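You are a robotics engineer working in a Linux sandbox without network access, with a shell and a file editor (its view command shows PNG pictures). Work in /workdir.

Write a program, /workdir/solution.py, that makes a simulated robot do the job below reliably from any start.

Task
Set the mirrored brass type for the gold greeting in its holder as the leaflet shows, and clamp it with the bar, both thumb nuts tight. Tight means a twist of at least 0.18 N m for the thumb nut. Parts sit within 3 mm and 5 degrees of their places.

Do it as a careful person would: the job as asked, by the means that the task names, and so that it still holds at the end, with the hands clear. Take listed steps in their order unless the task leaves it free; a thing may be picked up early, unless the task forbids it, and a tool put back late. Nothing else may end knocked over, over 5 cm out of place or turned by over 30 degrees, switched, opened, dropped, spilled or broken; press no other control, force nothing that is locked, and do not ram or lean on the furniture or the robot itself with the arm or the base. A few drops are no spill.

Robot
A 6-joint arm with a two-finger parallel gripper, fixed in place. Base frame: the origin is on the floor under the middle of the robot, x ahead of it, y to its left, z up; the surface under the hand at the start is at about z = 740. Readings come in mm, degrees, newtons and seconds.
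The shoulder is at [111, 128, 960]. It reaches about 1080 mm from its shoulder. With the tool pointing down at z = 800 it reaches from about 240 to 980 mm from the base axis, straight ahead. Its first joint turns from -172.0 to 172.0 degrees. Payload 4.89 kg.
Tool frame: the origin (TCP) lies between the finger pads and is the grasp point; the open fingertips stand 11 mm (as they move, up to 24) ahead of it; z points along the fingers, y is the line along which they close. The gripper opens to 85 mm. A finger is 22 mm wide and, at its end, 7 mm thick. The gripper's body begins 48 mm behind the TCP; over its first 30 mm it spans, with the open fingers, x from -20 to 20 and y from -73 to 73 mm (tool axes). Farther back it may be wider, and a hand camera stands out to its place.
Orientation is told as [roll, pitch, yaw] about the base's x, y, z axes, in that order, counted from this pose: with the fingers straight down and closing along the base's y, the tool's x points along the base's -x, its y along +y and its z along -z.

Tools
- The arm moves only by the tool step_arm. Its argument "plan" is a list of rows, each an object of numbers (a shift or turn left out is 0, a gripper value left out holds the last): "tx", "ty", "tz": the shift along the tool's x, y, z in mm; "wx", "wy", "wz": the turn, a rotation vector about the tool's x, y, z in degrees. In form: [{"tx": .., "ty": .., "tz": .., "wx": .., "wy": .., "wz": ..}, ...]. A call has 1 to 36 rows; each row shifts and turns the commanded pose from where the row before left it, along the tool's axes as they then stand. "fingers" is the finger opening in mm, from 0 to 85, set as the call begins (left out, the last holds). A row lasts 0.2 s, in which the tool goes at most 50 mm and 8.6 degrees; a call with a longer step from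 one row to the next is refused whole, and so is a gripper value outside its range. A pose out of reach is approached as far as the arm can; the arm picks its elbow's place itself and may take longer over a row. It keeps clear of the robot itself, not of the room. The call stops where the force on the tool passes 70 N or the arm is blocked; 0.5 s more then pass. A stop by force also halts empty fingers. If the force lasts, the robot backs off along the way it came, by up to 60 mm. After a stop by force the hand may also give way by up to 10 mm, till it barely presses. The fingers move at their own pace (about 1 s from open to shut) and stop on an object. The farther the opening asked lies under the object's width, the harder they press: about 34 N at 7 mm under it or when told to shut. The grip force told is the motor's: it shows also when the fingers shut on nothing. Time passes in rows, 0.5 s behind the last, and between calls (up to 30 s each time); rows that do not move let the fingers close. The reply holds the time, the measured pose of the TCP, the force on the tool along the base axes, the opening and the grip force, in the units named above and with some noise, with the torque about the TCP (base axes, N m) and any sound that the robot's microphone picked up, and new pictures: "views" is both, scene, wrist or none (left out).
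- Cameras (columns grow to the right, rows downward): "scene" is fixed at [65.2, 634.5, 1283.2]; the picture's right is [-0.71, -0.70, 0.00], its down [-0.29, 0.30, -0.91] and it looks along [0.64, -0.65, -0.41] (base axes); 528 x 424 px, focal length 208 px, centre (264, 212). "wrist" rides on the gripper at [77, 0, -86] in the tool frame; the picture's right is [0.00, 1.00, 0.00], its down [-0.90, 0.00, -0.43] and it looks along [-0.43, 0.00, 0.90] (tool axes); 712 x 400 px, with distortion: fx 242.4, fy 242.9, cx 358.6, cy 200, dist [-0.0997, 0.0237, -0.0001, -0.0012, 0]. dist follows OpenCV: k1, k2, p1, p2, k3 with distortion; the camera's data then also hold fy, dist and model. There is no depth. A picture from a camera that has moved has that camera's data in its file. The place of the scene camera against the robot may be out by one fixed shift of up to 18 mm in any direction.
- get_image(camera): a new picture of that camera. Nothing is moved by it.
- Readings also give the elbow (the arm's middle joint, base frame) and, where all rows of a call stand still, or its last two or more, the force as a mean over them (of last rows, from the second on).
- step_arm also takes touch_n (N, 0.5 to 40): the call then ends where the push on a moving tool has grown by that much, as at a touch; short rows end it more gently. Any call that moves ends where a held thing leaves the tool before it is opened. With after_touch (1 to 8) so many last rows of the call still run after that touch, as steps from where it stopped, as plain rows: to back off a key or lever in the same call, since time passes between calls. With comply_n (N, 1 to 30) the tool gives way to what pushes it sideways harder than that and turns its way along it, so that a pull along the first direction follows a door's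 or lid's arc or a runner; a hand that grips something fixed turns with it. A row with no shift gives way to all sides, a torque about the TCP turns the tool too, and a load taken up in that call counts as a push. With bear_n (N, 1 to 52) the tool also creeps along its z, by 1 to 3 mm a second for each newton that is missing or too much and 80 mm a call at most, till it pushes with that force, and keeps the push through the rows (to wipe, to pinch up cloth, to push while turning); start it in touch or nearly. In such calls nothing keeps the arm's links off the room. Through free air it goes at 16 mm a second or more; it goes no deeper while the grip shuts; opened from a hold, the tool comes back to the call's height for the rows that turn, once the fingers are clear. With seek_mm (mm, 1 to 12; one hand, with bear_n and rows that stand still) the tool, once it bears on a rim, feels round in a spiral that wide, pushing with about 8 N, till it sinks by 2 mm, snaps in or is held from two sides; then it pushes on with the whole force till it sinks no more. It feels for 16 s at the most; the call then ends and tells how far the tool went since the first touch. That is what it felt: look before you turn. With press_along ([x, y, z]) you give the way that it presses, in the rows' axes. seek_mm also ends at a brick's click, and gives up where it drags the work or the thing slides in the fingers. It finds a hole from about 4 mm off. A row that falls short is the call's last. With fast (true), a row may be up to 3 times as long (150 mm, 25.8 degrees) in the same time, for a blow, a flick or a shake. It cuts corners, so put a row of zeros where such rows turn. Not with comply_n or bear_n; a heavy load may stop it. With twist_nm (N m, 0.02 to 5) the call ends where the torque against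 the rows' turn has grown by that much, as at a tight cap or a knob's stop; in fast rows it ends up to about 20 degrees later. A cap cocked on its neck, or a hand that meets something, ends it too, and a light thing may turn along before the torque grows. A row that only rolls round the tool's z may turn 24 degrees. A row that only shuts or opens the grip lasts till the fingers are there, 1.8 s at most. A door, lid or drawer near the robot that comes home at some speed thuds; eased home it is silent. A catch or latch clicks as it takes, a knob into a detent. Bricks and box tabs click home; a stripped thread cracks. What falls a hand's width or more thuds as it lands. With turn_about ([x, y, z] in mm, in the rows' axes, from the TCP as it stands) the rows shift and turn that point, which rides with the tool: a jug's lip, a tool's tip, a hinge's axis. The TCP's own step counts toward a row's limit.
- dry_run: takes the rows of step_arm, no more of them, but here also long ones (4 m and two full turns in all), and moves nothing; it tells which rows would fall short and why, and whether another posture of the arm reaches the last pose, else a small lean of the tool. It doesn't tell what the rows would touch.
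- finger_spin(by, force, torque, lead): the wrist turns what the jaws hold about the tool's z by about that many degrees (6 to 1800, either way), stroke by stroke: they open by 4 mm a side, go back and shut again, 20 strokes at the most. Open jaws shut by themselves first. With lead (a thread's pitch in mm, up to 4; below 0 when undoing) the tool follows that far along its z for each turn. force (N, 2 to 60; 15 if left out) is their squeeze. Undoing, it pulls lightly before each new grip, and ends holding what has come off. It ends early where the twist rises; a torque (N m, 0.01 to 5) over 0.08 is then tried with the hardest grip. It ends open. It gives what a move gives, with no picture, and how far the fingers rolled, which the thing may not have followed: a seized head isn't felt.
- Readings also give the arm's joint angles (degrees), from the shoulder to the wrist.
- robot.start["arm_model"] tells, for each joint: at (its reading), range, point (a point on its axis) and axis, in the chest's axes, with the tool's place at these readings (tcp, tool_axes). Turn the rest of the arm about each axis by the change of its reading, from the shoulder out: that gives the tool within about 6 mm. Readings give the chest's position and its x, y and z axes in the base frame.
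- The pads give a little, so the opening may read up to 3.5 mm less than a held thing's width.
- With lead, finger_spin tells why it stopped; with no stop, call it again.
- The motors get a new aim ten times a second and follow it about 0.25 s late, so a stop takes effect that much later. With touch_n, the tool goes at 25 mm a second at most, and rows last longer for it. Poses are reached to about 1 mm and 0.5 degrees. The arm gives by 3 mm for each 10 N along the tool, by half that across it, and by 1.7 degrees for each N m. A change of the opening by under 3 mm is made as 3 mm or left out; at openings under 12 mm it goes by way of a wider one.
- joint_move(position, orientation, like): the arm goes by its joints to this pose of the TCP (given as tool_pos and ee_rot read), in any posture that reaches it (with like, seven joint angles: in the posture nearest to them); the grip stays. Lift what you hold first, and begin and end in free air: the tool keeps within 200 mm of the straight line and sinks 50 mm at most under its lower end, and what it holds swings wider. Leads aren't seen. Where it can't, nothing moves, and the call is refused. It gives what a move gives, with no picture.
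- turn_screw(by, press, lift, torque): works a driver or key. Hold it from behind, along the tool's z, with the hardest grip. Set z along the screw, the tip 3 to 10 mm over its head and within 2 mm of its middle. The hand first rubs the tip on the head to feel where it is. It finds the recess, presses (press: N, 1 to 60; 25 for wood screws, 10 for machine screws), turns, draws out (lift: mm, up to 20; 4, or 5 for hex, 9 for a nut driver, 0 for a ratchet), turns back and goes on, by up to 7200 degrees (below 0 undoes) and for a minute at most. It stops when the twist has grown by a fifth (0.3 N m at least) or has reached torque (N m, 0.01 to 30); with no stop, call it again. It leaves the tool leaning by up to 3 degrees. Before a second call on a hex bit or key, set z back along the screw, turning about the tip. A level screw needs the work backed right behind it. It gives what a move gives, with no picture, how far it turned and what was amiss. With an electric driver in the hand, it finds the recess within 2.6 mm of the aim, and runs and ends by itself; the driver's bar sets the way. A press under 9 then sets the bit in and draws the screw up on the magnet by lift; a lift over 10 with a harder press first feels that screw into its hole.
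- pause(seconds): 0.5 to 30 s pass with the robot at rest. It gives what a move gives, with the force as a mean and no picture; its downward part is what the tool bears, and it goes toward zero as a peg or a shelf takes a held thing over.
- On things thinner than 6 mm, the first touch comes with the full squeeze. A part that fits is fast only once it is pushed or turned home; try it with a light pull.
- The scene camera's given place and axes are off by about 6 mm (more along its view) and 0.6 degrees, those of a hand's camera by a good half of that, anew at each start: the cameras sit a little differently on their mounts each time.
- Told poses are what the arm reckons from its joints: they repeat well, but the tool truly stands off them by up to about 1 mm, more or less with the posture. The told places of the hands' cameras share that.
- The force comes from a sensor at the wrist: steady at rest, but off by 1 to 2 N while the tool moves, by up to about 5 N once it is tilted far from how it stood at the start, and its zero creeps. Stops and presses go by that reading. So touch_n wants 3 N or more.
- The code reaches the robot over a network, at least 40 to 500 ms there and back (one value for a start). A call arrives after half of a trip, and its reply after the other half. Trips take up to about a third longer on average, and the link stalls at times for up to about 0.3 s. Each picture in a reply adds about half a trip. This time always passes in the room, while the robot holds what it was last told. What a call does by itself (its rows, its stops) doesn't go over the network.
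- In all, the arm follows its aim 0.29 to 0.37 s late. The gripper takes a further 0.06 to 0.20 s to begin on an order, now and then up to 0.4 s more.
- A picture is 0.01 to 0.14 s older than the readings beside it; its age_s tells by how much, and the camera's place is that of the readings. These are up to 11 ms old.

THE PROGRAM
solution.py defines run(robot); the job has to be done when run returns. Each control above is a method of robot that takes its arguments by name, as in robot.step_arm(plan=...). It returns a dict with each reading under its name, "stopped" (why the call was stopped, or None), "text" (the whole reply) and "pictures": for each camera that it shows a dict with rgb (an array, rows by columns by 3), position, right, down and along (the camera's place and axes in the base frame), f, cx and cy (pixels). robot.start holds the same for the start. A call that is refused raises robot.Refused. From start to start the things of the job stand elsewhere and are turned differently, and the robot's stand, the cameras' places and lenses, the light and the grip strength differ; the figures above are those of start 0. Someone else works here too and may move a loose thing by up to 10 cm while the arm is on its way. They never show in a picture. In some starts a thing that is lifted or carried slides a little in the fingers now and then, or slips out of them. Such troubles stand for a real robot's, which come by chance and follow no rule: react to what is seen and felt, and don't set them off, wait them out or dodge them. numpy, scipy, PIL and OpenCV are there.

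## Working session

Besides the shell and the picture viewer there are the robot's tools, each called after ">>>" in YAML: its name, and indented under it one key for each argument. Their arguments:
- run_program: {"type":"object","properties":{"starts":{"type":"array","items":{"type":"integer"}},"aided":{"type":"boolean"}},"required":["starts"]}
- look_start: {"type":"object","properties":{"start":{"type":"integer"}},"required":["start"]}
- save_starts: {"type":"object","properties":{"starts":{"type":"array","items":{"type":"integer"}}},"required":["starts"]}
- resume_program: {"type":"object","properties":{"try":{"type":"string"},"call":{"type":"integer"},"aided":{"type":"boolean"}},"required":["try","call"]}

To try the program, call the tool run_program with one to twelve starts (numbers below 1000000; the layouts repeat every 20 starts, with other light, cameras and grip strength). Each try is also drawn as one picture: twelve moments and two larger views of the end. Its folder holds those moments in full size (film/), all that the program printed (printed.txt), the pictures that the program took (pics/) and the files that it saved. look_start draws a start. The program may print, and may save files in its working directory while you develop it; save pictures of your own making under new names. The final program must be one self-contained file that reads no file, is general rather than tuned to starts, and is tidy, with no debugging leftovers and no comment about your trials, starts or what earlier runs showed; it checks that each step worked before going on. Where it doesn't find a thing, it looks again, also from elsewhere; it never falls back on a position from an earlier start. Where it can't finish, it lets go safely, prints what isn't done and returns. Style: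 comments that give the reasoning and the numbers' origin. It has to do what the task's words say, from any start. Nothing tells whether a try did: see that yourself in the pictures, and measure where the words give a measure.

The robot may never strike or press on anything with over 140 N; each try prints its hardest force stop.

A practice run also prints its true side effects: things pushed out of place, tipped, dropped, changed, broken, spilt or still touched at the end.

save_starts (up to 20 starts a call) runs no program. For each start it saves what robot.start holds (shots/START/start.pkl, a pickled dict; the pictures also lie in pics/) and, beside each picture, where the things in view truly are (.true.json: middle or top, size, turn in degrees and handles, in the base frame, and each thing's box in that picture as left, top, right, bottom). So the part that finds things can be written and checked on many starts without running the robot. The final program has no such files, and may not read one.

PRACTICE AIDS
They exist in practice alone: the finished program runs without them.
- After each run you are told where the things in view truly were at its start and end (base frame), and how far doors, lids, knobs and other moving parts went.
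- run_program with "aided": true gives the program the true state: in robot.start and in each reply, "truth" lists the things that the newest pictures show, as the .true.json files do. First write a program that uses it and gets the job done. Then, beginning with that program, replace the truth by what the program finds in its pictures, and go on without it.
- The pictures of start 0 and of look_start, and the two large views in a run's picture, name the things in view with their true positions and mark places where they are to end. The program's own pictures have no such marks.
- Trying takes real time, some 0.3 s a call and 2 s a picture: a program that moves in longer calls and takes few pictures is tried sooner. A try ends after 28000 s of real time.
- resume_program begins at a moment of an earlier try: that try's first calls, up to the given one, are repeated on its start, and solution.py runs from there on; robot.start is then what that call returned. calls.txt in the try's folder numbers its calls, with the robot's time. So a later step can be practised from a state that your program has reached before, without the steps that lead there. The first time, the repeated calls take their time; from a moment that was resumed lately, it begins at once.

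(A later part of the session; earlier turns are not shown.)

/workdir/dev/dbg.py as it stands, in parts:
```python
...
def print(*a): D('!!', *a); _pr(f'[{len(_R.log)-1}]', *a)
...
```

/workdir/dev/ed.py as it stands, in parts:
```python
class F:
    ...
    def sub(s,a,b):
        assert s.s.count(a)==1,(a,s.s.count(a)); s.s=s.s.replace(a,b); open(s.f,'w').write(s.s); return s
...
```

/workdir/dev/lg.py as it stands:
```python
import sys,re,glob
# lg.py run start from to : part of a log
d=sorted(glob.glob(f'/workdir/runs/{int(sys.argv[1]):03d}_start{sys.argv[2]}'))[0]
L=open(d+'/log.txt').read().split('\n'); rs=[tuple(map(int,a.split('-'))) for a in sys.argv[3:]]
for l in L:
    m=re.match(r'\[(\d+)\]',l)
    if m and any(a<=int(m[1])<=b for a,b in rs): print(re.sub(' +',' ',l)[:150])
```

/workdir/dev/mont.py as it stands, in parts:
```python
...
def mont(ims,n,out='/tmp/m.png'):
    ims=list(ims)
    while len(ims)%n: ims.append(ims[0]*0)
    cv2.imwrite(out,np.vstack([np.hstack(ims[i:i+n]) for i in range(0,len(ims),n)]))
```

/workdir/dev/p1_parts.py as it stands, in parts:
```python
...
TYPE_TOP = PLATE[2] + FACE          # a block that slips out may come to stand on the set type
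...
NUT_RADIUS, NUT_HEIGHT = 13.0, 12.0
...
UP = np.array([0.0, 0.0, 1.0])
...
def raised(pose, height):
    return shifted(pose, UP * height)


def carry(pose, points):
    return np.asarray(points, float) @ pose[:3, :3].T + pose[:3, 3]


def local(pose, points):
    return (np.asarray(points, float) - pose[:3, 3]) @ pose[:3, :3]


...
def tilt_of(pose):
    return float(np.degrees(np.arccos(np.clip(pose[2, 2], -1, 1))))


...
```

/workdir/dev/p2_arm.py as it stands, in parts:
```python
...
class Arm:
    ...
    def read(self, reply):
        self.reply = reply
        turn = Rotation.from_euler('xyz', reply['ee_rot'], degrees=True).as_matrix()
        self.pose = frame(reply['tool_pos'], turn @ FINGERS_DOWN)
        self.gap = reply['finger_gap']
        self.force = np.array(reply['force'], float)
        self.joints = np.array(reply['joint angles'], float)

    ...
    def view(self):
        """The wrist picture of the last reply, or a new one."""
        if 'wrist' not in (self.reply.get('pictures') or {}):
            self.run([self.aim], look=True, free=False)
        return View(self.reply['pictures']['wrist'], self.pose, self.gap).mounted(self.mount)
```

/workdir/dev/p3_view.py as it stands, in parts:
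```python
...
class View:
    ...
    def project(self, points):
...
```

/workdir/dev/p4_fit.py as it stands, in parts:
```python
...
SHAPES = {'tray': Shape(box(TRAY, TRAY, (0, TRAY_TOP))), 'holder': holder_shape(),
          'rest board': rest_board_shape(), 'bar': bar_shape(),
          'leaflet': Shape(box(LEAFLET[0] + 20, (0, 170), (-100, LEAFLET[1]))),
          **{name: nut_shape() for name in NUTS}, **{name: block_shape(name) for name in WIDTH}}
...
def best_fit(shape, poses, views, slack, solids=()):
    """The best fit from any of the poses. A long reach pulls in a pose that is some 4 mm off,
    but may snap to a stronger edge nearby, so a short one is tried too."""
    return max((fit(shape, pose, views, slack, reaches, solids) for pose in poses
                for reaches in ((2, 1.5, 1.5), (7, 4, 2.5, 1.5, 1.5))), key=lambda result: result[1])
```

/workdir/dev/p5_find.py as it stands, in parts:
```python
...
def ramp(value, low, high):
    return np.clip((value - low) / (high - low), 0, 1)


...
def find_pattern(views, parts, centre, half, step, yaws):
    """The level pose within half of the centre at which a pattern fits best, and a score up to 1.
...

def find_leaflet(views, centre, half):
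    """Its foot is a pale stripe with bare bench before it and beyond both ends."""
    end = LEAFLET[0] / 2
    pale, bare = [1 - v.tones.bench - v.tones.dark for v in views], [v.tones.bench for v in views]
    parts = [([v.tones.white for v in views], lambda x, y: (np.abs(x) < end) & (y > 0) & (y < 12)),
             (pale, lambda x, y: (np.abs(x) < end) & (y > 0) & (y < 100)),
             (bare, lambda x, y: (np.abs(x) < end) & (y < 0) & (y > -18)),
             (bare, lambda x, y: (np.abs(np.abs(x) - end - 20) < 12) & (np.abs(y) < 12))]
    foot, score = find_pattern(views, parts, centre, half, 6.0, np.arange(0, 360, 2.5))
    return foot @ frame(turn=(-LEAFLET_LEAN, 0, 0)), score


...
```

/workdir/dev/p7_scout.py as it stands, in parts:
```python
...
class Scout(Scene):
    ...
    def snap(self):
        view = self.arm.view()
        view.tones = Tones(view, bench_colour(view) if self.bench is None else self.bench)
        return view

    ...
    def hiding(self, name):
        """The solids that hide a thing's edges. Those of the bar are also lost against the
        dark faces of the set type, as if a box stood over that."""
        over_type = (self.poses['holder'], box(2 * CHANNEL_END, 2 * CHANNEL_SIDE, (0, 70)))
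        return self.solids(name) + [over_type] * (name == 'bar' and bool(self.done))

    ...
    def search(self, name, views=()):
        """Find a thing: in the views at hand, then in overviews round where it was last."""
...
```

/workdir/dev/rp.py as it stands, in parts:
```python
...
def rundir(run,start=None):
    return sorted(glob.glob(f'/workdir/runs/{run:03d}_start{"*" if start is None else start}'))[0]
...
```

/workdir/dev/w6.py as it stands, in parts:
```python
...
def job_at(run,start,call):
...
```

```bash
cd /workdir/dev && cat p4_fit.py | sed -n 1,244p; cat w6.py; python3 lg.py 53 437 370-460 | cut -c1-170
```

```text
# How a colour changes from outside an edge to inside it, as weights of red, green and blue.
PALER, DARKER, BRASSIER = (0.6, 0.2, 0.6), (-0.6, -0.6, -0.5), (0.6, 0.2, -0.8)


class Shape:
    """A rigid thing: points along its edges, and boxes for the room that it takes up."""

    def __init__(self, *boxes):
        self.boxes = list(boxes)
        self.rows = np.zeros((0, 16))
        corners = np.vstack(boxes)
        self.middle = (corners.min(axis=0) + corners.max(axis=0)) / 2
        self.radius = np.linalg.norm(corners - self.middle, axis=1).max()

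    def edge(self, a, b, face, other, colour, crease=False, spacing=2.5):
        """An edge between two faces. It counts where it is part of the outline as seen;
        a crease counts whenever its first face is seen."""
        a, b = np.asarray(a, float), np.asarray(b, float)
        count = max(1, round(np.linalg.norm(b - a) / spacing))
        points = a + (b - a) * (np.arange(count)[:, None] + 0.5) / count
        rest = np.r_[unit(b - a), face, other, colour, crease]
        self.rows = np.vstack([self.rows, np.c_[points, np.tile(rest, (count, 1))]])

    def prism(self, outline, low, high, colour, rim=None, base=True, spacing=2.5):
        """An upright prism on an anticlockwise outline; rim is the colour of a marked top."""
        corners = np.c_[outline, np.zeros(len(outline))]
        normals = unit(np.cross(np.roll(corners, -1, 0) - corners, UP))
        for a, b, normal, before in zip(corners, np.roll(corners, -1, 0), normals, np.roll(normals, 1, 0)):
            self.edge(a + UP * high, b + UP * high, UP, normal, rim or colour, rim is not None, spacing)
            if high > low:
                self.edge(a + UP * low, a + UP * high, before, normal, colour, False, spacing)
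                if base:
                    self.edge(a + UP * low, b + UP * low, -UP, normal, colour, False, spacing)
        return self

    def solids(self, pose):
        return [(pose, corners) for corners in self.boxes]

    def corners(self, pose):
        return carry(pose, np.vstack([corner_points(corners) for corners in self.boxes]))

    def turned_over(self, pose):
        return pose @ frame(2 * self.middle, (180, 0, 0))

    def laid(self, turn, point):
        """The pose at this turn with the middle over the point and the lowest corner level with it."""
        pose = frame(turn=turn) @ frame(-self.middle)
        return shifted(pose, point - UP * self.corners(pose)[:, 2].min())


def rectangle(x, y):
    return np.array([(1, -1), (1, 1), (-1, 1), (-1, -1)]) * (x / 2, y / 2)


def circle(radius, count, centre=(0, 0)):
    angle = np.arange(count) * 2 * np.pi / count
    return np.c_[np.cos(angle), np.sin(angle)] * radius + centre


GLYPH_SCALE = 16                    # pixels per mm of the drawn glyphs


@functools.cache
def glyph_picture(name):
    """The glyph as it stands on its block, mirrored, on a 48 mm square with y running down
    the rows. Letters are 4.1 mm strokes whose middles keep 4.2 mm from the head's edges."""
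    a, b = WIDTH[name] / 2 - 4.2, 9.8
    t = np.linspace(0, 2 * np.pi, 121)
    strokes = {
        'W': [[(-a, b), (-6.9, -b), (0, 5.95), (6.9, -b), (a, b)]],
        'V': [[(-a, b), (0, -b), (a, b)]],
        'T': [[(-a, b), (a, b)], [(0, b), (0, -b)]],
        'O': [np.c_[a * np.cos(t), b * np.sin(t)]],
        'L': [[(a, b), (a, -b), (-a, -b)]],
        'K': [[(a, b), (a, -b)], [(-a, b), (a, -1), (-a, -b)]],
        'I': [[(-a, b), (a, b)], [(-a, -b), (a, -b)], [(0, b), (0, -b)]],
        'H': [[(a, b), (a, -b)], [(-a, b), (-a, -b)], [(-a, 0), (a, 0)]],
        'E': [[(-a, b), (a, b), (a, -b), (-a, -b)], [(a, 0), (-4.35, 0)]],
        'A': [[(-a, -b), (0, b), (a, -b)], [(-7, -3.5), (7, -3.5)]]}
    areas = {
        'star': circle(1, 10)[:, ::-1] * np.tile([[11.05], [4.84]], (5, 1)),
        'heart': np.c_[16 * np.sin(t) ** 3, 2.35 + 13 * np.cos(t) - 5 * np.cos(2 * t)
                       - 2 * np.cos(3 * t) - np.cos(4 * t)] * 13 / 16}

    def pixels(points):
        return np.round((np.array(points) + 24) * GLYPH_SCALE * 16).astype(np.int32)

    picture = np.zeros((48 * GLYPH_SCALE + 1,) * 2, np.uint8)
    if name in areas:
        return cv2.fillPoly(picture, [pixels(areas[name])], 1, cv2.LINE_8, 4)
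    return cv2.polylines(picture, [pixels(s) for s in strokes[name]], False, 1, 64, cv2.LINE_8, 4)


@functools.cache
def block_shape(name, body=True):
    width = WIDTH[name]
    shape = Shape(box(width, FOOT, (0, SHOULDER)), box(width, HEAD, (0, NECK)))
    contours, levels = cv2.findContours(glyph_picture(name), cv2.RETR_CCOMP, cv2.CHAIN_APPROX_NONE)
    for contour, level in zip(contours, levels[0]):
        if (cv2.contourArea(contour, True) > 0) != (level[3] < 0):
            contour = contour[::-1]
        points = cv2.blur(contour[:, 0].astype(float), (1, 7)) / GLYPH_SCALE - 24
        points = np.c_[points, np.full(len(points), FACE)]
        for a, b in zip(points[4:-12:20], points[12:-4:20]):
            shape.edge(a, b, UP, unit(np.cross(b - a, UP)), PALER, True)
    if body:
        shape.prism(rectangle(width, HEAD), SHOULDER, NECK, BRASSIER, rim=DARKER, base=False)
        shape.prism(rectangle(width - 0.3, FOOT - 0.3), 0.15, SHOULDER - 0.15, BRASSIER)
    return shape


def holder_shape():
    """Its upright faces mirror the bench, so only the rims of its top faces show well. They
    are rounded and appear about 0.35 mm inside and under the sharp corner."""
    length, width, thick = PLATE
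    shape = Shape(box(length, width, (0, thick)))
    shape.prism(rectangle(length - 0.7, width - 0.7), thick - 0.35, thick - 0.35, PALER, rim=PALER, spacing=3)
    for s in (1, -1):
        shape.boxes += [box(144, (s * CHANNEL_SIDE, s * 49.4), (0, SIDE_WALL_TOP)),
                        box((s * CHANNEL_END, s * 72), 2 * CHANNEL_SIDE, (0, END_WALL_TOP)),
                        box((s * (STUD_X - 8), s * (STUD_X + 8)), 16, (0, COLLAR_TOP)),
                        box((s * (STUD_X - 3), s * (STUD_X + 3)), 6, (0, STUD_TOP))]
        top = SIDE_WALL_TOP - 0.2
        shape.edge((-70, s * 49.2, top), (70, s * 49.2, top), UP, (0, s, 0), PALER, spacing=4)
    return shape


def rest_board_shape():
    """Two wooden rests for the bar lie on its -x half, two pegs stand on the other."""
    width, length, thick = REST_BOARD
    shape = Shape(box(width, length, (0, thick)))
    for s in (1, -1):
        shape.boxes += [box((-60, 0), (s * 64, s * 76), (0, REST_TOP)),
                        box((39, 46), (s * 37, s * 43), (0, thick + 6))]
    return shape.prism(rectangle(width - 0.5, length - 0.5), thick, thick, PALER, rim=PALER, spacing=4)


def bar_shape():
    length, width, thick = BAR
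    shape = Shape(box(length, width, (0, thick)))
    return shape.prism(rectangle(length, width), 0, thick, DARKER, spacing=2)


def nut_shape():
    """Knurled outside, so its outline lies a little inside the full radius."""
    shape = Shape(*(box(x, y, (0, NUT_HEIGHT)) for x, y in ((24, 11), (11, 24), (18.5, 18.5))))
    shape.prism(circle(NUT_RADIUS - 0.15, 40), 0.2, NUT_HEIGHT - 0.2, BRASSIER, rim=BRASSIER)
    shape.prism(circle(3.0, 20)[::-1], NUT_HEIGHT, NUT_HEIGHT, BRASSIER, rim=(0.8, 0.6, 0))
    # Its underside looks just like its top.
    mirrored = shape.rows * ((1, 1, -1) * 4 + (1,) * 4) + NUT_HEIGHT * np.eye(16)[2]
    shape.rows = np.vstack([shape.rows, mirrored])
    return shape


SHAPES = {'tray': Shape(box(TRAY, TRAY, (0, TRAY_TOP))), 'holder': holder_shape(),
          'rest board': rest_board_shape(), 'bar': bar_shape(),
          'leaflet': Shape(box(LEAFLET[0] + 20, (0, 170), (-100, LEAFLET[1]))),
          **{name: nut_shape() for name in NUTS}, **{name: block_shape(name) for name in WIDTH}}


def find_edges(view, shape, pose, reach, solids=()):
    """Look for each visible edge point within reach pixels of where the pose puts it.

    Returns the points found (in the shape's axes), their pixels, the edge normals in the
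    picture, and how many points were looked for."""
    points, along, face, other, colour = np.split(shape.rows[:, :15], 5, axis=1)
    to_eye = unit(local(pose, view.eye) - points)
    first, second = np.sum(face * to_eye, 1), np.sum(other * to_eye, 1)
    wanted = np.where(shape.rows[:, 15] > 0, first > 0.2, (first > 0) != (second > 0))
    wanted[wanted] = view.sees(carry(pose, points[wanted]), [*shape.solids(pose), *solids])
    if not wanted.any():
        return np.zeros((0, 3)), np.zeros((0, 2)), np.zeros((0, 2)), 0
    points, colour = points[wanted], colour[wanted]
    outward = np.where(shape.rows[:, 15:] > 0, other, face + other)[wanted]
    pixels = view.project(carry(pose, points))
    tangent = unit(view.project(carry(pose, points + 0.1 * along[wanted])) - pixels)
    normal = tangent[:, ::-1] * (1, -1)
    outside = view.project(carry(pose, points + 0.1 * outward)) - pixels
    normal *= np.sign(np.sum(normal * outside, 1))[:, None]

    offsets = np.arange(-reach - 1.5, reach + 1.51, 0.25)
    across = pixels[:, None] + offsets[:, None] * normal[:, None]
    profile = sum(view.sample(across + s * tangent[:, None]) for s in (-0.8, 0, 0.8)) / 3
    profile = cv2.GaussianBlur(profile, (7, 1), 1.5)
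    change, offsets = profile[:, :-4] - profile[:, 4:], offsets[2:-2]
    strength = np.linalg.norm(change, axis=2)
    peak = np.zeros(strength.shape, bool)
    peak[:, 1:-1] = (strength[:, 1:-1] > strength[:, :-2]) & (strength[:, 1:-1] >= strength[:, 2:])
    peak &= np.einsum('ijk,ik->ij', change, colour) >= 0.1 * strength
    peak &= strength > 6                # grey levels per pixel: about three times the grain
    best = np.argmax(peak * strength * np.exp(-(offsets / reach) ** 2), axis=1)
    found = np.flatnonzero(peak[np.arange(len(best)), best])
    left, middle, right = (strength[found, best[found] + i] for i in (-1, 0, 1))
    offset = offsets[best[found]] + 0.125 * (left - right) / (left - 2 * middle + right)
    return points[found], pixels[found] + offset[:, None] * normal[found], normal[found], len(points)


def fit(shape, pose, views, slack, reaches=(4, 2.5, 1.5, 1.5), solids=()):
    """Move the pose till the shape's edges lie on those in the views.

    slack is how far off the pose may be, along and about the shape's own axes; 0 holds that
    part fixed. Returns the pose and the share of the visible edge points that agree with it."""
    slack = np.asarray(slack, float)
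    free = np.flatnonzero(slack)
    start, x, share = pose, np.zeros(6), 0.0

    def posed(values):
        return start @ frame(values[:3], values[3:])

    for reach in reaches:
        matches = [find_edges(view, shape, pose, reach, solids) for view in views]
        if sum(len(m[0]) for m in matches) < 12:
            return start, 0.0

        def misses(values):
            return np.concatenate([np.sum((view.project(carry(posed(values), m[0])) - m[1]) * m[2], 1)
                                   for view, m in zip(views, matches)])

        miss = misses(x)
        slope = np.transpose([(misses(x + 0.01 * np.eye(6)[i]) - miss) / 0.01 for i in free])
        for _ in range(4):
            # Neighbouring points err alike, so each counts as if it were good to 1.5 px only.
            weight = 1 / (1 + (miss / (0.3 * reach)) ** 2) / 1.5 ** 2
            x[free] -= np.linalg.solve(slope.T * weight @ slope + np.diag(slack[free] ** -2),
                                       slope.T * weight @ miss + x[free] / slack[free] ** 2)
            miss = misses(x)
        pose = posed(x)
        share = np.sum(np.abs(miss) < 0.8) / sum(m[3] for m in matches)
    return pose, float(share)


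def sliding(pose):
    """The slack of a thing that can only slide and turn on the level, as it lies."""
    upright = np.arange(3) == np.abs(pose[2, :3]).argmax()
    return 1.0 * np.r_[~upright, upright]


def best_fit(shape, poses, views, slack, solids=()):
    """The best fit from any of the poses. A long reach pulls in a pose that is some 4 mm off,
    but may snap to a stronger edge nearby, so a short one is tried too."""
    return max((fit(shape, pose, views, slack, reaches, solids) for pose in poses
                for reaches in ((2, 1.5, 1.5), (7, 4, 2.5, 1.5, 1.5))), key=lambda result: result[1])


# w6.py RUN START NAME CALL [CALL..]: redo examine() on the three views after that call
from rp import *
def job_at(run,start,call):
    A=pickle.load(open(rundir(run,start)+'/states.pkl','rb')); S=A[max(k for k in A if isinstance(k,int) and k<=call)]
    log=record(run,start)
    class R: pass
    R.start=dict(A['start'],**log[0][2]); R.start.setdefault('pictures',{}); j=Job(R)
    for k in ('poses','last_seen','done','held','in_hand','bench'): setattr(j,k,copy.deepcopy(S[k]))
    j.arm.mount=S['mount']
    def obj(c,d):
        o=c.__new__(c); o.__dict__.update(d); return o
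    j.survey_views=[obj(View,dict(v,tones=obj(Tones,v['tones']))) for v in A['views']]
    j.arm.read(log[call][2]); j.arm.forget_aim()
    return j,log
def redo(run,start,name,call,spot=None):
    j,log=job_at(run,start,call); it=iter(i for i in range(call+1,len(log)) if 'wrist' in (log[i][2].get('pictures') or {}))
    def look(*a):
        j.arm.read(log[next(it)][2]); return [j.snap()]
    j.look=look; j.poses.pop(name,None); j.last_seen.setdefault(name,j.poses['holder']); j.held=None
    L=[l for l in open(rundir(run,start)+'/log.txt') if l.startswith(f'[{call}] examine')][0]
    spot=np.array(L.split('[')[2].split(']')[0].split(),float)
    out=[]; fp=find_pose
    def spy(*a):
        r=fp(*a); out.append(r); return r
    globals()['find_pose']=spy; Job.examine.__globals__['find_pose']=spy
    try: ok=j.examine(name,spot)
    finally: globals()['find_pose']=fp; Job.examine.__globals__['find_pose']=fp
    return ok,out[-1] if out else None,j.poses.get(name)
if __name__=='__main__':
  for c in sys.argv[4:]:
    ok,r,p=redo(int(sys.argv[1]),int(sys.argv[2]),sys.argv[3],int(c))
    print(c,ok,r[0][:3,3],'tilt %.1f yaw %.1f share %.2f vote %.2f'%(tilt_of(r[0]),yaw_of(r[0]),r[1],r[2]),p is not None and p[:3,3])
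[370] feel True [-0.5 -0.5 19.2] yaw 179.78 F [-0.9 0.3 -1.5] M [-0.8 -1.7 0.1] gap 14.80
[374] fit sits bar [-0.7 -0.2 0.4 -0.4 -0. -0.2] 0.90
[374] fit follow_holder [ 0.9 0.8 -0.6 0. 0. 0. ] 0.99
[374] fit sits bar [ 0.2 0.6 0.4 -0.8 -0. -0.2] 0.91
[374] run_nut_down first nut t 1140.80
[374] grip [ 0. 0. 26.5] lean 0.00 42.00 True at [876.5 90.4 749. ]
[375] fit confirm first nut [-0.1 -0.5 0. 0. -0. -0.1] 0.91
[381] DROP first nut [658.8 290.7 830.3]
[383] !! Setback: dropped
[383] recover t 1163.70
[385] search first nut t 1166.30
[397] !! Cannot go on: the first nut was not found
[398] !! Not done: first nut not in place, second nut not in place, first nut not tight, second nut not tight
```

```bash
cd /workdir/dev && cat p2_arm.py p3_view.py; cat pic.py ed.py
```

```text
# ---------------------------------------------------------------------------------------
# The arm
# ---------------------------------------------------------------------------------------
FINGERS_DOWN = np.diag([-1.0, 1.0, -1.0])               # tool axes at roll = pitch = yaw = 0
CAMERA_AT = np.array([77.0, 0.0, -86.0])                # in the tool frame
CAMERA_BOX = box((40, 105), 90, (-130, -76))


def tip_ahead(gap):
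    """How far the fingertips stand ahead of the TCP: 11 mm open, 24.3 mm nearly shut.

    In between they ride on the arc of a 57 mm link."""
    return 24.4 - 57.0 * (1 - np.sqrt(1 - ((gap / 2 - 6.0) / 57.0) ** 2))


def hand_boxes(gap):
    """The room that the hand takes up, as boxes in the tool frame."""
    tip, boxes = tip_ahead(gap), []
    for s in (1, -1):
        boxes.append(box(22, (s * gap / 2, s * (gap / 2 + 7.5)), (tip - 38, tip)))
        boxes.append(box(15, (s * gap / 2, s * (gap / 2 + 12.5)), (tip - 38, tip - 6)))
        boxes.append(box(38, (s * max(gap / 2 - 12, min(gap / 2, 14)), s * (gap / 2 + 26)), (-48, tip - 38)))
    return boxes + [box(40, max(gap + 61, 120), (-78, -48)), box(80, 110, (-200, -78))]


def skin(corners, spacing):
    """Points all over the surface of a box."""
    ticks = [np.linspace(a, b, int(np.ceil((b - a) / spacing)) + 1) for a, b in corners.T]
    points = np.stack(np.meshgrid(*ticks), -1).reshape(-1, 3)
    return points[box_distance(points, np.eye(4), corners) > -1e-6]


@functools.cache
def hand_points(gap):
    """Points on hand and camera, and how far each must keep off things beyond the usual:
    the farther from the fingertips, the less exactly the shape is known."""
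    points = np.vstack([skin(b, 3.8 if b[1, 2] > 0 else 14) for b in hand_boxes(gap) + [CAMERA_BOX]])
    return points, np.clip((-points[:, 2] - 15) / 10, 0, 6)


def tool_pose(position, yaw, lean=(0, 0, 0)):
    """Fingers down, turned by yaw, then leant by a level rotation vector."""
    return frame(position, spin(lean) @ spin((0, 0, yaw)) @ FINGERS_DOWN)


def yaw_and_lean(tool):
    lean = swing(UP, -tool[:3, 2])
    return yaw_of(spin(-lean) @ tool[:3, :3] @ FINGERS_DOWN), lean


class Arm:
    """Moves to absolute poses by relative rows, and knows what the joints can reach."""

    STEP_MM, STEP_DEG, MAX_ROWS = 45.0, 8.0, 36         # a little inside step_arm's limits

    def __init__(self, robot):
        self.robot = robot
        self.model = robot.start['arm_model']
        self.chest = frame(robot.start['chest position'], np.array(robot.start['chest axes']).T)
        self.mount = np.zeros(6)    # how the wrist camera truly sits against its told place
        self.read(robot.start)
        self.forget_aim()

    def read(self, reply):
        self.reply = reply
        turn = Rotation.from_euler('xyz', reply['ee_rot'], degrees=True).as_matrix()
        self.pose = frame(reply['tool_pos'], turn @ FINGERS_DOWN)
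        self.gap = reply['finger_gap']
        self.force = np.array(reply['force'], float)
        self.joints = np.array(reply['joint angles'], float)

    # Rows add to the commanded pose, which is not told, and the tool lands about 0.3 mm and
    # 0.2 degrees off it. A small Kalman filter over the landings keeps track of that pose.
    def forget_aim(self):
        self.aim = self.pose.copy()
        self.doubt = np.diag([1.0, 1.0, 1.0, 0.1, 0.1, 0.1])

    def update_aim(self, before, landed_freely):
        spread = np.eye(6)
        spread[:3, 3:] = np.radians(np.cross(np.eye(3), self.aim[:3, 3] - before[:3, 3])).T
        self.doubt = spread @ self.doubt @ spread.T + np.diag([3e-3] * 3 + [1e-5] * 3)
        if landed_freely:
            miss = np.r_[self.pose[:3, 3] - self.aim[:3, 3],
                         spin_vector(self.pose[:3, :3] @ self.aim[:3, :3].T)]
            if np.linalg.norm(miss[:3]) > 6 or np.linalg.norm(miss[3:]) > 2:
                return self.forget_aim()
            scatter = np.diag([0.1, 0.1, 0.2, 0.04, 0.04, 0.06])
            gain = self.doubt @ np.linalg.inv(self.doubt + scatter)
            step = gain @ miss
            self.aim = frame(self.aim[:3, 3] + step[:3], spin(step[3:]) @ self.aim[:3, :3])
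            self.doubt = (np.eye(6) - gain) @ self.doubt

    def forward(self, joints):
        """Tool pose at these joint angles, its change per degree of each, and the joints' places."""
        total, axes, points = self.chest, [], []
        for angle, at, point, axis in zip(joints, self.model['at'], self.model['point'],
                                          self.model['axis']):
            axes.append(total[:3, :3] @ axis)
            points.append(carry(total, point))
            turn = spin(np.multiply(axis, angle - at))
            total = total @ frame(point - turn @ point, turn)
        tool = total @ frame(self.model['tcp'], np.array(self.model['tool_axes']).T)
        slope = np.vstack([np.radians(np.cross(axes, tool[:3, 3] - points)).T, np.transpose(axes)])
        return tool, slope, np.array(points)

    def solve(self, tool, start=None):
        """Joint angles for a tool pose in the present posture, or None if out of reach."""
        joints = np.array(self.joints if start is None else start)
        now = self.forward(joints)[0]
        swivel = wrap(np.degrees(np.arctan2(tool[1, 3], tool[0, 3] - 60)
                                 - np.arctan2(now[1, 3], now[0, 3] - 60)))
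        joints[0] += swivel
        joints[3] = max(joints[3], 40)          # start from a bent elbow, off the singularity
        joints[6] += wrap(swivel - yaw_and_lean(tool)[0] + yaw_and_lean(now)[0])
        weight = np.array([1, 1, 1, 5, 5, 5.0])
        for _ in range(15):
            now, slope, _ = self.forward(joints)
            miss = weight * np.r_[tool[:3, 3] - now[:3, 3], spin_vector(tool[:3, :3] @ now[:3, :3].T)]
            if np.linalg.norm(miss) < 0.5:
                break
            slope = weight[:, None] * slope
            step = slope.T @ np.linalg.solve(slope @ slope.T + 0.02 * np.eye(6), miss)
            joints += step * min(1.0, 25 / np.abs(step).max())
        else:
            return None
        joints[6] = wrap(joints[6])
        # The model is good to 6 mm, which near full stretch is some 15 degrees of the elbow.
        margin = np.array([3, 3, 0, 18, 3, 3, 5.0])
        low, high = np.transpose(self.model['range'])
        if np.any(joints < low + margin - 1e-6) or np.any(joints > high - margin + 1e-6):
            return None
        return joints

    def turns_to(self, tool):
        """Whether the pose is in reach with 15 degrees to spare at the last joint, which
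        falls a little short of a whole turn."""
        joints = self.solve(tool)
        return joints is not None and abs(joints[6]) < self.model['range'][6][1] - 15

    def line(self, start, end, step_mm, turns=0):
        """Poses along a straight line; turns adds whole turns to the short way round."""
        (yaw0, lean0), (yaw1, lean1) = yaw_and_lean(start), yaw_and_lean(end)
        turn = wrap(yaw1 - yaw0) + 360 * turns
        shift = end[:3, 3] - start[:3, 3]
        count = int(np.ceil(max(np.linalg.norm(shift) / step_mm, 0.01,
                                (abs(turn) + np.linalg.norm(lean1 - lean0)) / self.STEP_DEG)))
        return [tool_pose(start[:3, 3] + shift * s, yaw0 + turn * s, lean0 + (lean1 - lean0) * s)
                for s in np.arange(1, count + 1) / count]

    def path(self, here, targets, step_mm):
        """Straight lines through the targets, turning the way that the last joint allows."""
        poses, joints = [], self.joints
        for target in targets:
            there = self.solve(target, joints)
            turns = 0
            if there is not None:
                needed = (there[0] - joints[0]) - (there[6] - joints[6])
                turns = round((needed - wrap(yaw_and_lean(target)[0] - yaw_and_lean(here)[0])) / 360)
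                joints = there
            # A still row keeps the lagging arm from cutting the corner or blurring the picture.
            poses += self.line(here, target, step_mm, turns) + [target]
            here = target
        return poses

    def run(self, poses, look=False, free=True, **options):
        """Go through the poses, one row each. Returns why the arm stopped, or None."""
        for first in range(0, len(poses), self.MAX_ROWS):
            part, before, rows = poses[first:first + self.MAX_ROWS], self.aim, []
            for a, b in zip([before] + part, part):
                step = between(a, b)
                values = np.round(np.r_[step[:3, 3], spin_vector(step[:3, :3])], 5)
                rows.append(dict(zip(('tx', 'ty', 'tz', 'wx', 'wy', 'wz'), map(float, values))))
            last = first + self.MAX_ROWS >= len(poses)
            self.read(self.robot.step_arm(plan=rows, views='wrist' if look and last else 'none',
                                          **options))
            stopped = self.reply['stopped']
            if stopped and 'touch_n' in options and 'as much as was asked' in stopped:
                # The command then lies on the rows' line, as far along as the tool got.
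                nearest = min(part, key=lambda p: np.linalg.norm(p[:3, 3] - self.pose[:3, 3]))
                way = unit(part[-1][:3, 3] - before[:3, 3])
                self.aim = shifted(nearest, way * (way @ (self.pose[:3, 3] - nearest[:3, 3])))
                self.doubt[:3, :3] += 0.5 * np.outer(way, way)
            elif stopped:
                self.forget_aim()
            else:
                self.aim = part[-1]
                self.update_aim(before, free and last)
            if stopped:
                return stopped
        return None

    def move(self, *targets, step_mm=STEP_MM, look=False, **options):
        return self.run(self.path(self.aim, targets, step_mm), look, **options)

    def feel(self, target, newtons, step_mm=2.0, **options):
        """Creep to the target; True if something was touched on the way."""
        return self.run(self.line(self.aim, target, step_mm), free=False, touch_n=newtons,
                        **options) is not None

    def set_fingers(self, gap, look=False, free=False):
        """Open or shut on the spot and wait for it: the full stroke takes 1 s, 0.4 s late."""
        rows = 3 + int(abs(gap - self.gap) / 17)
        return self.run([self.aim] * rows, look, free, fingers=float(gap))

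    def view(self):
        """The wrist picture of the last reply, or a new one."""
        if 'wrist' not in (self.reply.get('pictures') or {}):
            self.run([self.aim], look=True, free=False)
        return View(self.reply['pictures']['wrist'], self.pose, self.gap).mounted(self.mount)


# ---------------------------------------------------------------------------------------
# Pictures and edge fitting
# ---------------------------------------------------------------------------------------
class View:
    """A picture with its camera, and with the hand that hides a part of it."""

    def __init__(self, picture, tool=None, gap=85.0):
        self.image = cv2.GaussianBlur(np.asarray(picture['rgb'], np.float32), (0, 0), 0.6)
        left, _, right = np.linalg.svd([picture['right'], picture['down'], picture['along']])
        self.told = self.camera = frame(picture['position'], (left @ right).T)
        self.focal = np.array([picture['f'], picture.get('fy', picture['f'])], float)
        self.centre = np.array([picture['cx'], picture['cy']], float)
        self.lens = np.array(picture.get('dist', np.zeros(5)), float)
        self.tool = tool
        self.hand = [] if tool is None else [(tool, b + [[-1], [1]]) for b in hand_boxes(gap)]

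    def mounted(self, mount):
        view = copy.copy(self)
        view.camera = self.told @ frame(mount[:3], mount[3:])
        return view

    @property
    def eye(self):
        return self.camera[:3, 3]

    def project(self, points):
        p = local(self.camera, points)
        depth = np.maximum(p[..., 2], 1.0)
        x, y = np.clip(p[..., 0] / depth, -4, 4), np.clip(p[..., 1] / depth, -4, 4)
        k1, k2, p1, p2, k3 = self.lens
        r = x * x + y * y
        gain = 1 + r * (k1 + r * (k2 + r * k3))
        return np.stack([x * gain + 2 * p1 * x * y + p2 * (r + 2 * x * x),
                         y * gain + 2 * p2 * x * y + p1 * (r + 2 * y * y)], -1) * self.focal + self.centre

    def on_level(self, pixels, z):
        """Where the rays of these pixels meet the height z."""
        pixels = np.asarray(pixels, float)
        matrix = np.array([[self.focal[0], 0, self.centre[0]], [0, self.focal[1], self.centre[1]], [0, 0, 1]])
        ideal = cv2.undistortPointsIter(pixels.reshape(-1, 1, 2), matrix, self.lens, None, None,
                                        (cv2.TERM_CRITERIA_COUNT, 20, 0)).reshape(-1, 2)
        rays = np.c_[ideal, np.ones(len(ideal))] @ self.camera[:3, :3].T
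        points = self.eye + rays * ((z - self.eye[2]) / np.minimum(rays[:, 2:], -0.05))
        return points.reshape(pixels.shape[:-1] + (3,))

    def sees(self, points, solids=(), border=3):
        """Which points are in the picture and not behind the hand or a (pose, box) solid."""
        pixels = self.project(points)
        size = np.array(self.image.shape[1::-1])
        seen = np.all((pixels >= border) & (pixels < size - 1 - border), axis=-1)
        seen &= local(self.camera, points)[..., 2] > 20
        for pose, corners in [*self.hand, *solids]:
            p = local(pose, points)
            way = local(pose, self.eye) - p + 1e-9
            near, far = (corners[0] + 0.5 - p) / way, (corners[1] - 0.5 - p) / way
            enter, leave = np.minimum(near, far).max(axis=-1), np.maximum(near, far).min(axis=-1)
            seen &= ~((leave > enter) & (leave > 0) & (enter < 1))
        return seen

    def sample(self, pixels, image=None):
        pixels = pixels.astype(np.float32)
        return cv2.remap(self.image if image is None else image, pixels[..., 0], pixels[..., 1],
                         cv2.INTER_LINEAR)


from rp import *
log=record(int(sys.argv[1]),int(sys.argv[2])); ims=[]
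for i in map(int,sys.argv[3:]):
    while 'wrist' not in (log[i][2].get('pictures') or {}): i+=1
    im=log[i][2]['pictures']['wrist']['rgb'][:,:,::-1].copy()
    cv2.putText(im,str(i),(5,20),0,0.7,(255,255,255),2); ims.append(im)
mont(ims,2 if len(ims)>1 else 1)
class F:
    def __init__(s,f): s.f=f; s.s=open(f).read()
    def sub(s,a,b):
        assert s.s.count(a)==1,(a,s.s.count(a)); s.s=s.s.replace(a,b); open(s.f,'w').write(s.s); return s
    def span(s,a,b,new):
        assert s.s.count(a)==1,(a,s.s.count(a)); i=s.s.index(a); j=s.s.index(b,i); s.s=s.s[:i]+new+s.s[j:]; open(s.f,'w').write(s.s); return s
```

```bash
cd /workdir/dev && python3 pic.py 53 437 386 387 388 389; cat rp.py
```

```text
# replay helpers
from lib import *
import glob
def rundir(run,start=None):
    return sorted(glob.glob(f'/workdir/runs/{run:03d}_start{"*" if start is None else start}'))[0]
def record(run,start=None):
    log=pickle.load(open(rundir(run,start)+'/rec.pkl','rb'))
    for n,k,r in log:
        for p in (r.get('pictures') or {}).values(): p['rgb']=cv2.imdecode(p['rgb'],1)
    return log
class End(BaseException): pass
class Replay:
    class Refused(Exception): pass
    def __init__(s,log,stop=None): s.log=log; s.start=log[0][2]; s.i=0; s.stop=stop or len(log)-1
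    def __getattr__(s,n):
        def g(**k):
            if s.i>=s.stop: raise End()
            s.i+=1; assert s.log[s.i][0]==n,(s.i,n,s.log[s.i][0]); return s.log[s.i][2]
        return g
```

View /tmp/m.png

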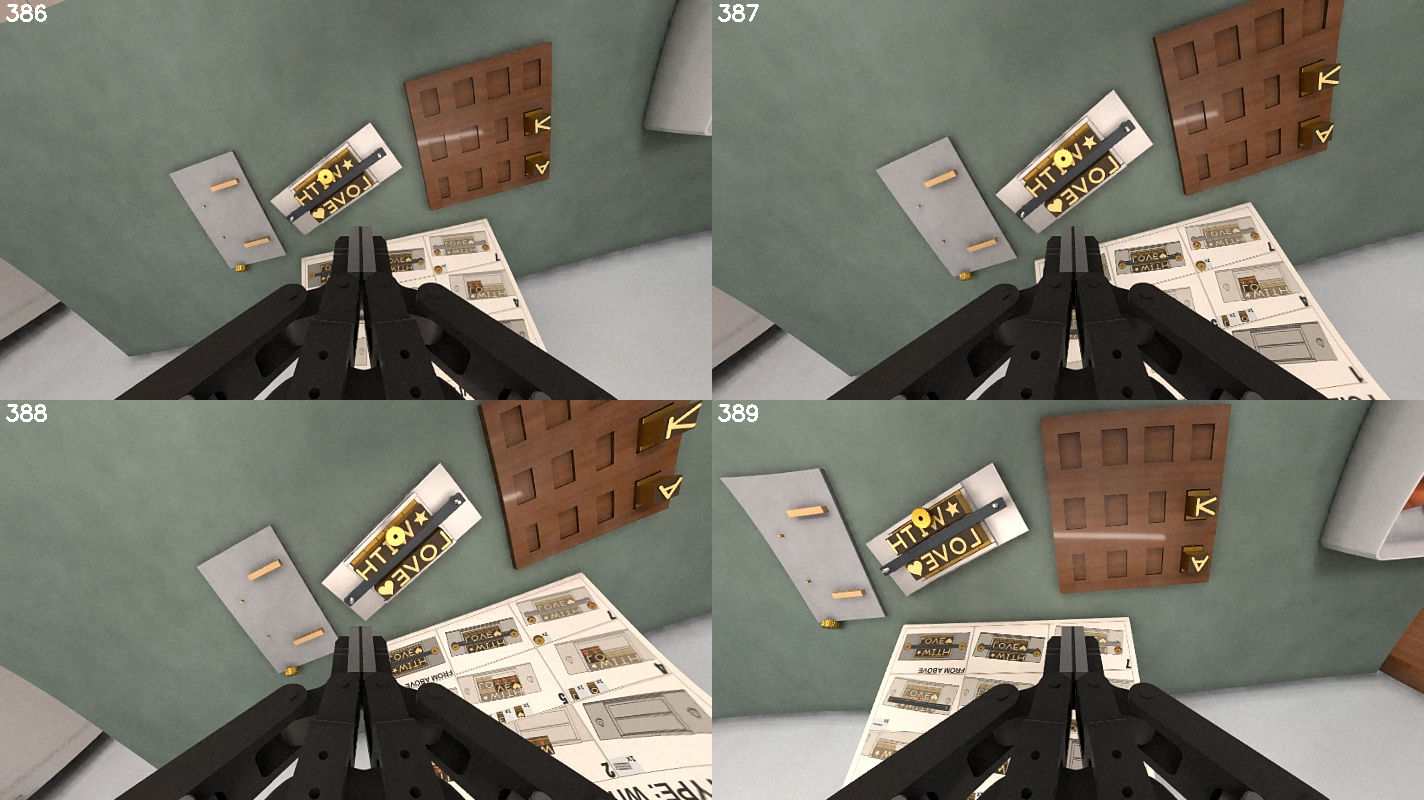

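```bash
cd /workdir/dev && mkdir -p /tmp/bak8 && cp p[0-9]_*.py /tmp/bak8/ && python3 - <<'E'
from ed import F
F('p5_find.py').sub('''def find_leaflet(views, centre, half):''','''def find_ring(views, centre, half):
    """The top of a nut that lies level at the centre's height: shining brass round a dark hole."""
    shine = [view.tones.brass * ramp(view.image[..., 1], 110, 170) for view in views]
    parts = [(shine, lambda x, y: np.abs(np.hypot(x, y) - 8.5) < 3.5),
             ([1 - s for s in shine], lambda x, y: np.hypot(x, y) < 2.5)]
    return find_pattern(views, parts, centre, half, 1.0, [0])


def find_leaflet(views, centre, half):''')
E
cat lib.py | head -30
cat > w11.py <<'E'
from w6 import *
j,log=job_at(53,437,385)
j.poses.pop('first nut',None)
vs=[]
for i in (386,387,388,389):
    j.arm.read(log[i][2]); vs.append(j.snap())
top=carry(j.poses['holder'],UP*(TYPE_TOP+NUT_HEIGHT))
for v in ([vs[0]],[vs[1]],[vs[2]],[vs[3]],vs):
    p,s=find_ring(v,top,85); print(p[:3,3],s)
    q,sh=best_fit(SHAPES['first nut'],[raised(p,-NUT_HEIGHT)],v,(3,3,3,8,8,0),j.hiding('first nut')); print('  ',q[:3,3],tilt_of(q),sh)
v=vs[2]; c=v.project(top).astype(int)
def cr(a): 
    a=a[c[1]-70:c[1]+70,c[0]-90:c[0]+90]
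    if a.ndim==2: a=np.dstack([np.clip(a,0,1)*255]*3)
    else: a=a[:,:,::-1]
    return cv2.resize(a.astype(np.uint8),None,fx=3.5,fy=3.5,interpolation=cv2.INTER_NEAREST)
mont([cr(v.image),cr(v.tones.brass),cr(v.tones.glyph/2),cr(v.tones.brass*ramp(v.image[...,1],110,170))],2)
E
python3 w11.py
```

```text
import glob as _g,pickle,json,sys,time
for _f in sorted(_g.glob('/workdir/dev/p[0-9]_*.py')): exec(compile(open(_f).read(),_f,'exec'))
np.set_printoptions(precision=2,suppress=True,linewidth=200)
from mont import mont
class Fake:
    def __init__(s,n): s.start=pickle.load(open(f'/workdir/shots/{n}/start.pkl','rb'))
def pose_of(r): return frame(r['tool_pos'],Rotation.from_euler('xyz',r['ee_rot'],degrees=True).as_matrix()@FINGERS_DOWN)
def view_of(r): return View(r['pictures']['wrist'],pose_of(r),r['finger_gap'])
[658.19 291.21 796.  ] 0.8077747225761414
   [658.92 290.41 784.49] 5.3698718922260085 0.6
[658.19 291.21 796.  ] 0.9055104851722717
   [658.77 290.59 784.48] 4.020711253624041 0.5083333333333333
[658.19 292.21 796.  ] 0.8642802834510803
   [658.87 292.12 783.7 ] 2.788625332447908 0.6666666666666666
[658.19 292.21 796.  ] 0.9408528208732605
   [658.97 291.84 784.01] 2.1440789858359786 0.8416666666666667
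[658.19 291.21 796.  ] 0.8626152873039246
   [659.55 290.78 783.55] 6.34513616242706 0.6583333333333333
```

View /tmp/m.png

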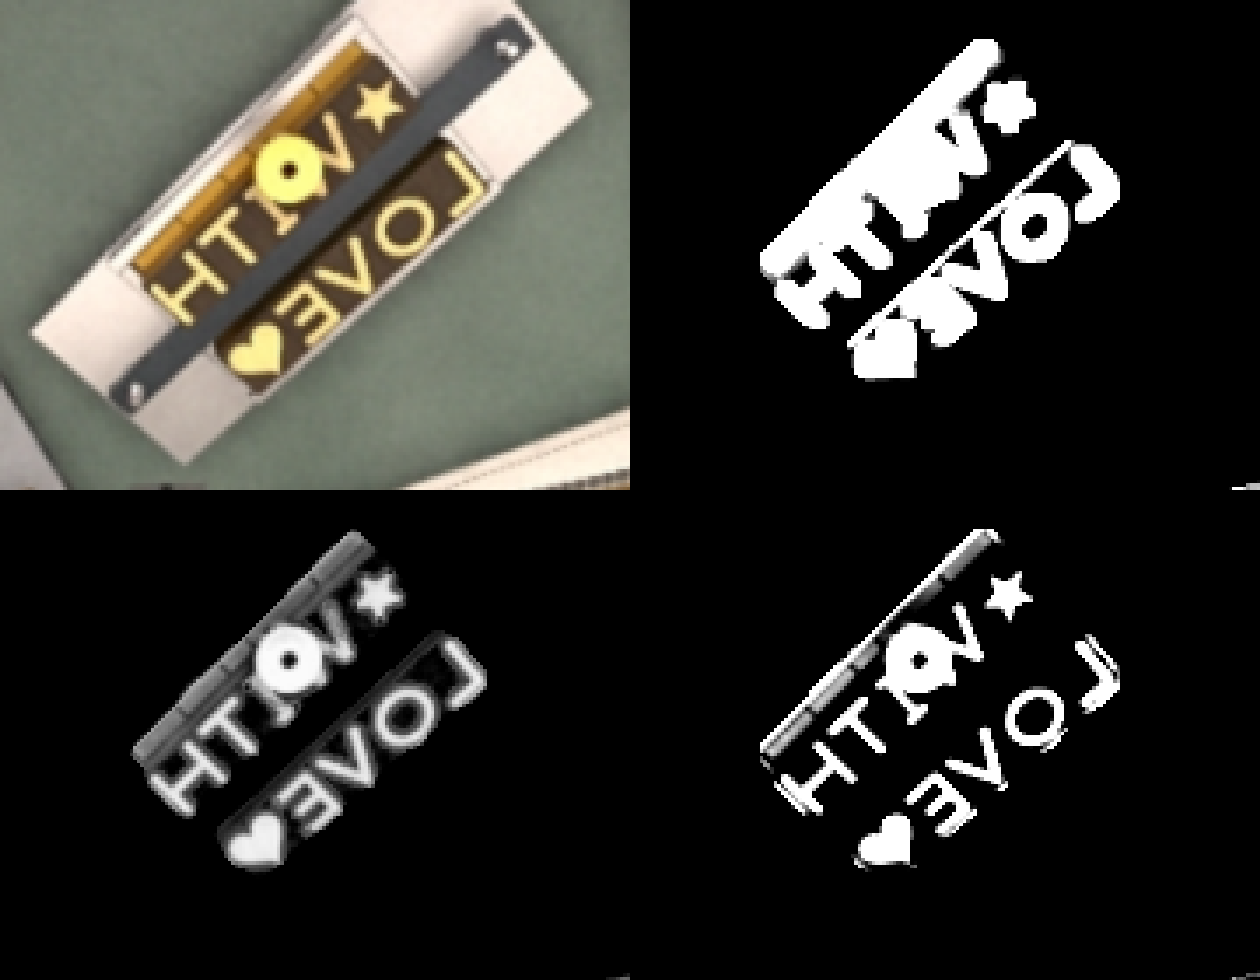

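```bash
cd /workdir/dev && python3 - <<'E'
from ed import F
F('p5_find.py').sub('''    shine = [view.tones.brass * ramp(view.image[..., 1], 110, 170) for view in views]
''','''    shine = [ramp(view.tones.glyph, 0.3, 0.6) for view in views]
''')
E
cat > w12.py <<'E'
from w6 import *
import re
for st in range(400,412):
    L=open(rundir(51,st)+'/log.txt').read()
    # views taken just before the first nut (bar check), and those at the very end
    c=int(re.search(r'\[(\d+)\] run_nut_down first nut',L).group(1))
    j,log=job_at(51,st,c)
    idx=[i for i in range(len(log)) if 'wrist' in (log[i][2].get('pictures') or {})]
    def views(ii):
        out=[]
        for i in ii: j.arm.read(log[i][2]); out.append(j.snap())
        return out
    v=views([i for i in idx if i<=c][-2:]); top=carry(j.poses['holder'],UP*(TYPE_TOP+NUT_HEIGHT))
    p,s=find_ring(v,top,85)
    q,sh=best_fit(SHAPES['first nut'],[raised(p,-NUT_HEIGHT)],v,(3,3,3,0,0,0),j.hiding('first nut'))
    v=views(idx[-2:]); out=[]
    for x in (105,-105):
        t=carry(j.poses['holder'],(x,0,42)); p2,s2=find_ring(v,t,15); out.append(round(s2,2))
    print(st,'false',round(s,2),round(sh,2),local(j.poses['holder'],p[:3,3])[:2],'true(on stud)',out,flush=True)
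E
python3 w12.py
```

```text
400 false 0.66 0.15 [26.23 34.9 ] true(on stud) [0.52, 0.44]
401 false 0.63 0.15 [26.95 34.84] true(on stud) [0.69, 0.67]
402 false 0.62 0.19 [25.78 34.93] true(on stud) [0.43, 0.49]
403 false 0.61 0.19 [26.12 35.64] true(on stud) [0.81, 0.7]
404 false 0.64 0.18 [26.27 34.38] true(on stud) [0.62, 0.59]
405 false 0.6 0.15 [26.6  34.94] true(on stud) [0.42, 0.62]
406 false 0.65 0.18 [26.94 33.75] true(on stud) [0.46, 0.57]
407 false 0.61 0.2 [26.82 35.36] true(on stud) [0.31, 0.45]
408 false 0.58 0.17 [25.68 35.4 ] true(on stud) [0.37, 0.83]
409 false 0.62 0.19 [27.09 34.23] true(on stud) [0.57, 0.59]
410 false 0.61 0.43 [ 4.35 21.19] true(on stud) [0.81, 0.6]
411 false 0.59 0.21 [25.97 34.62] true(on stud) [0.79, 0.69]
```

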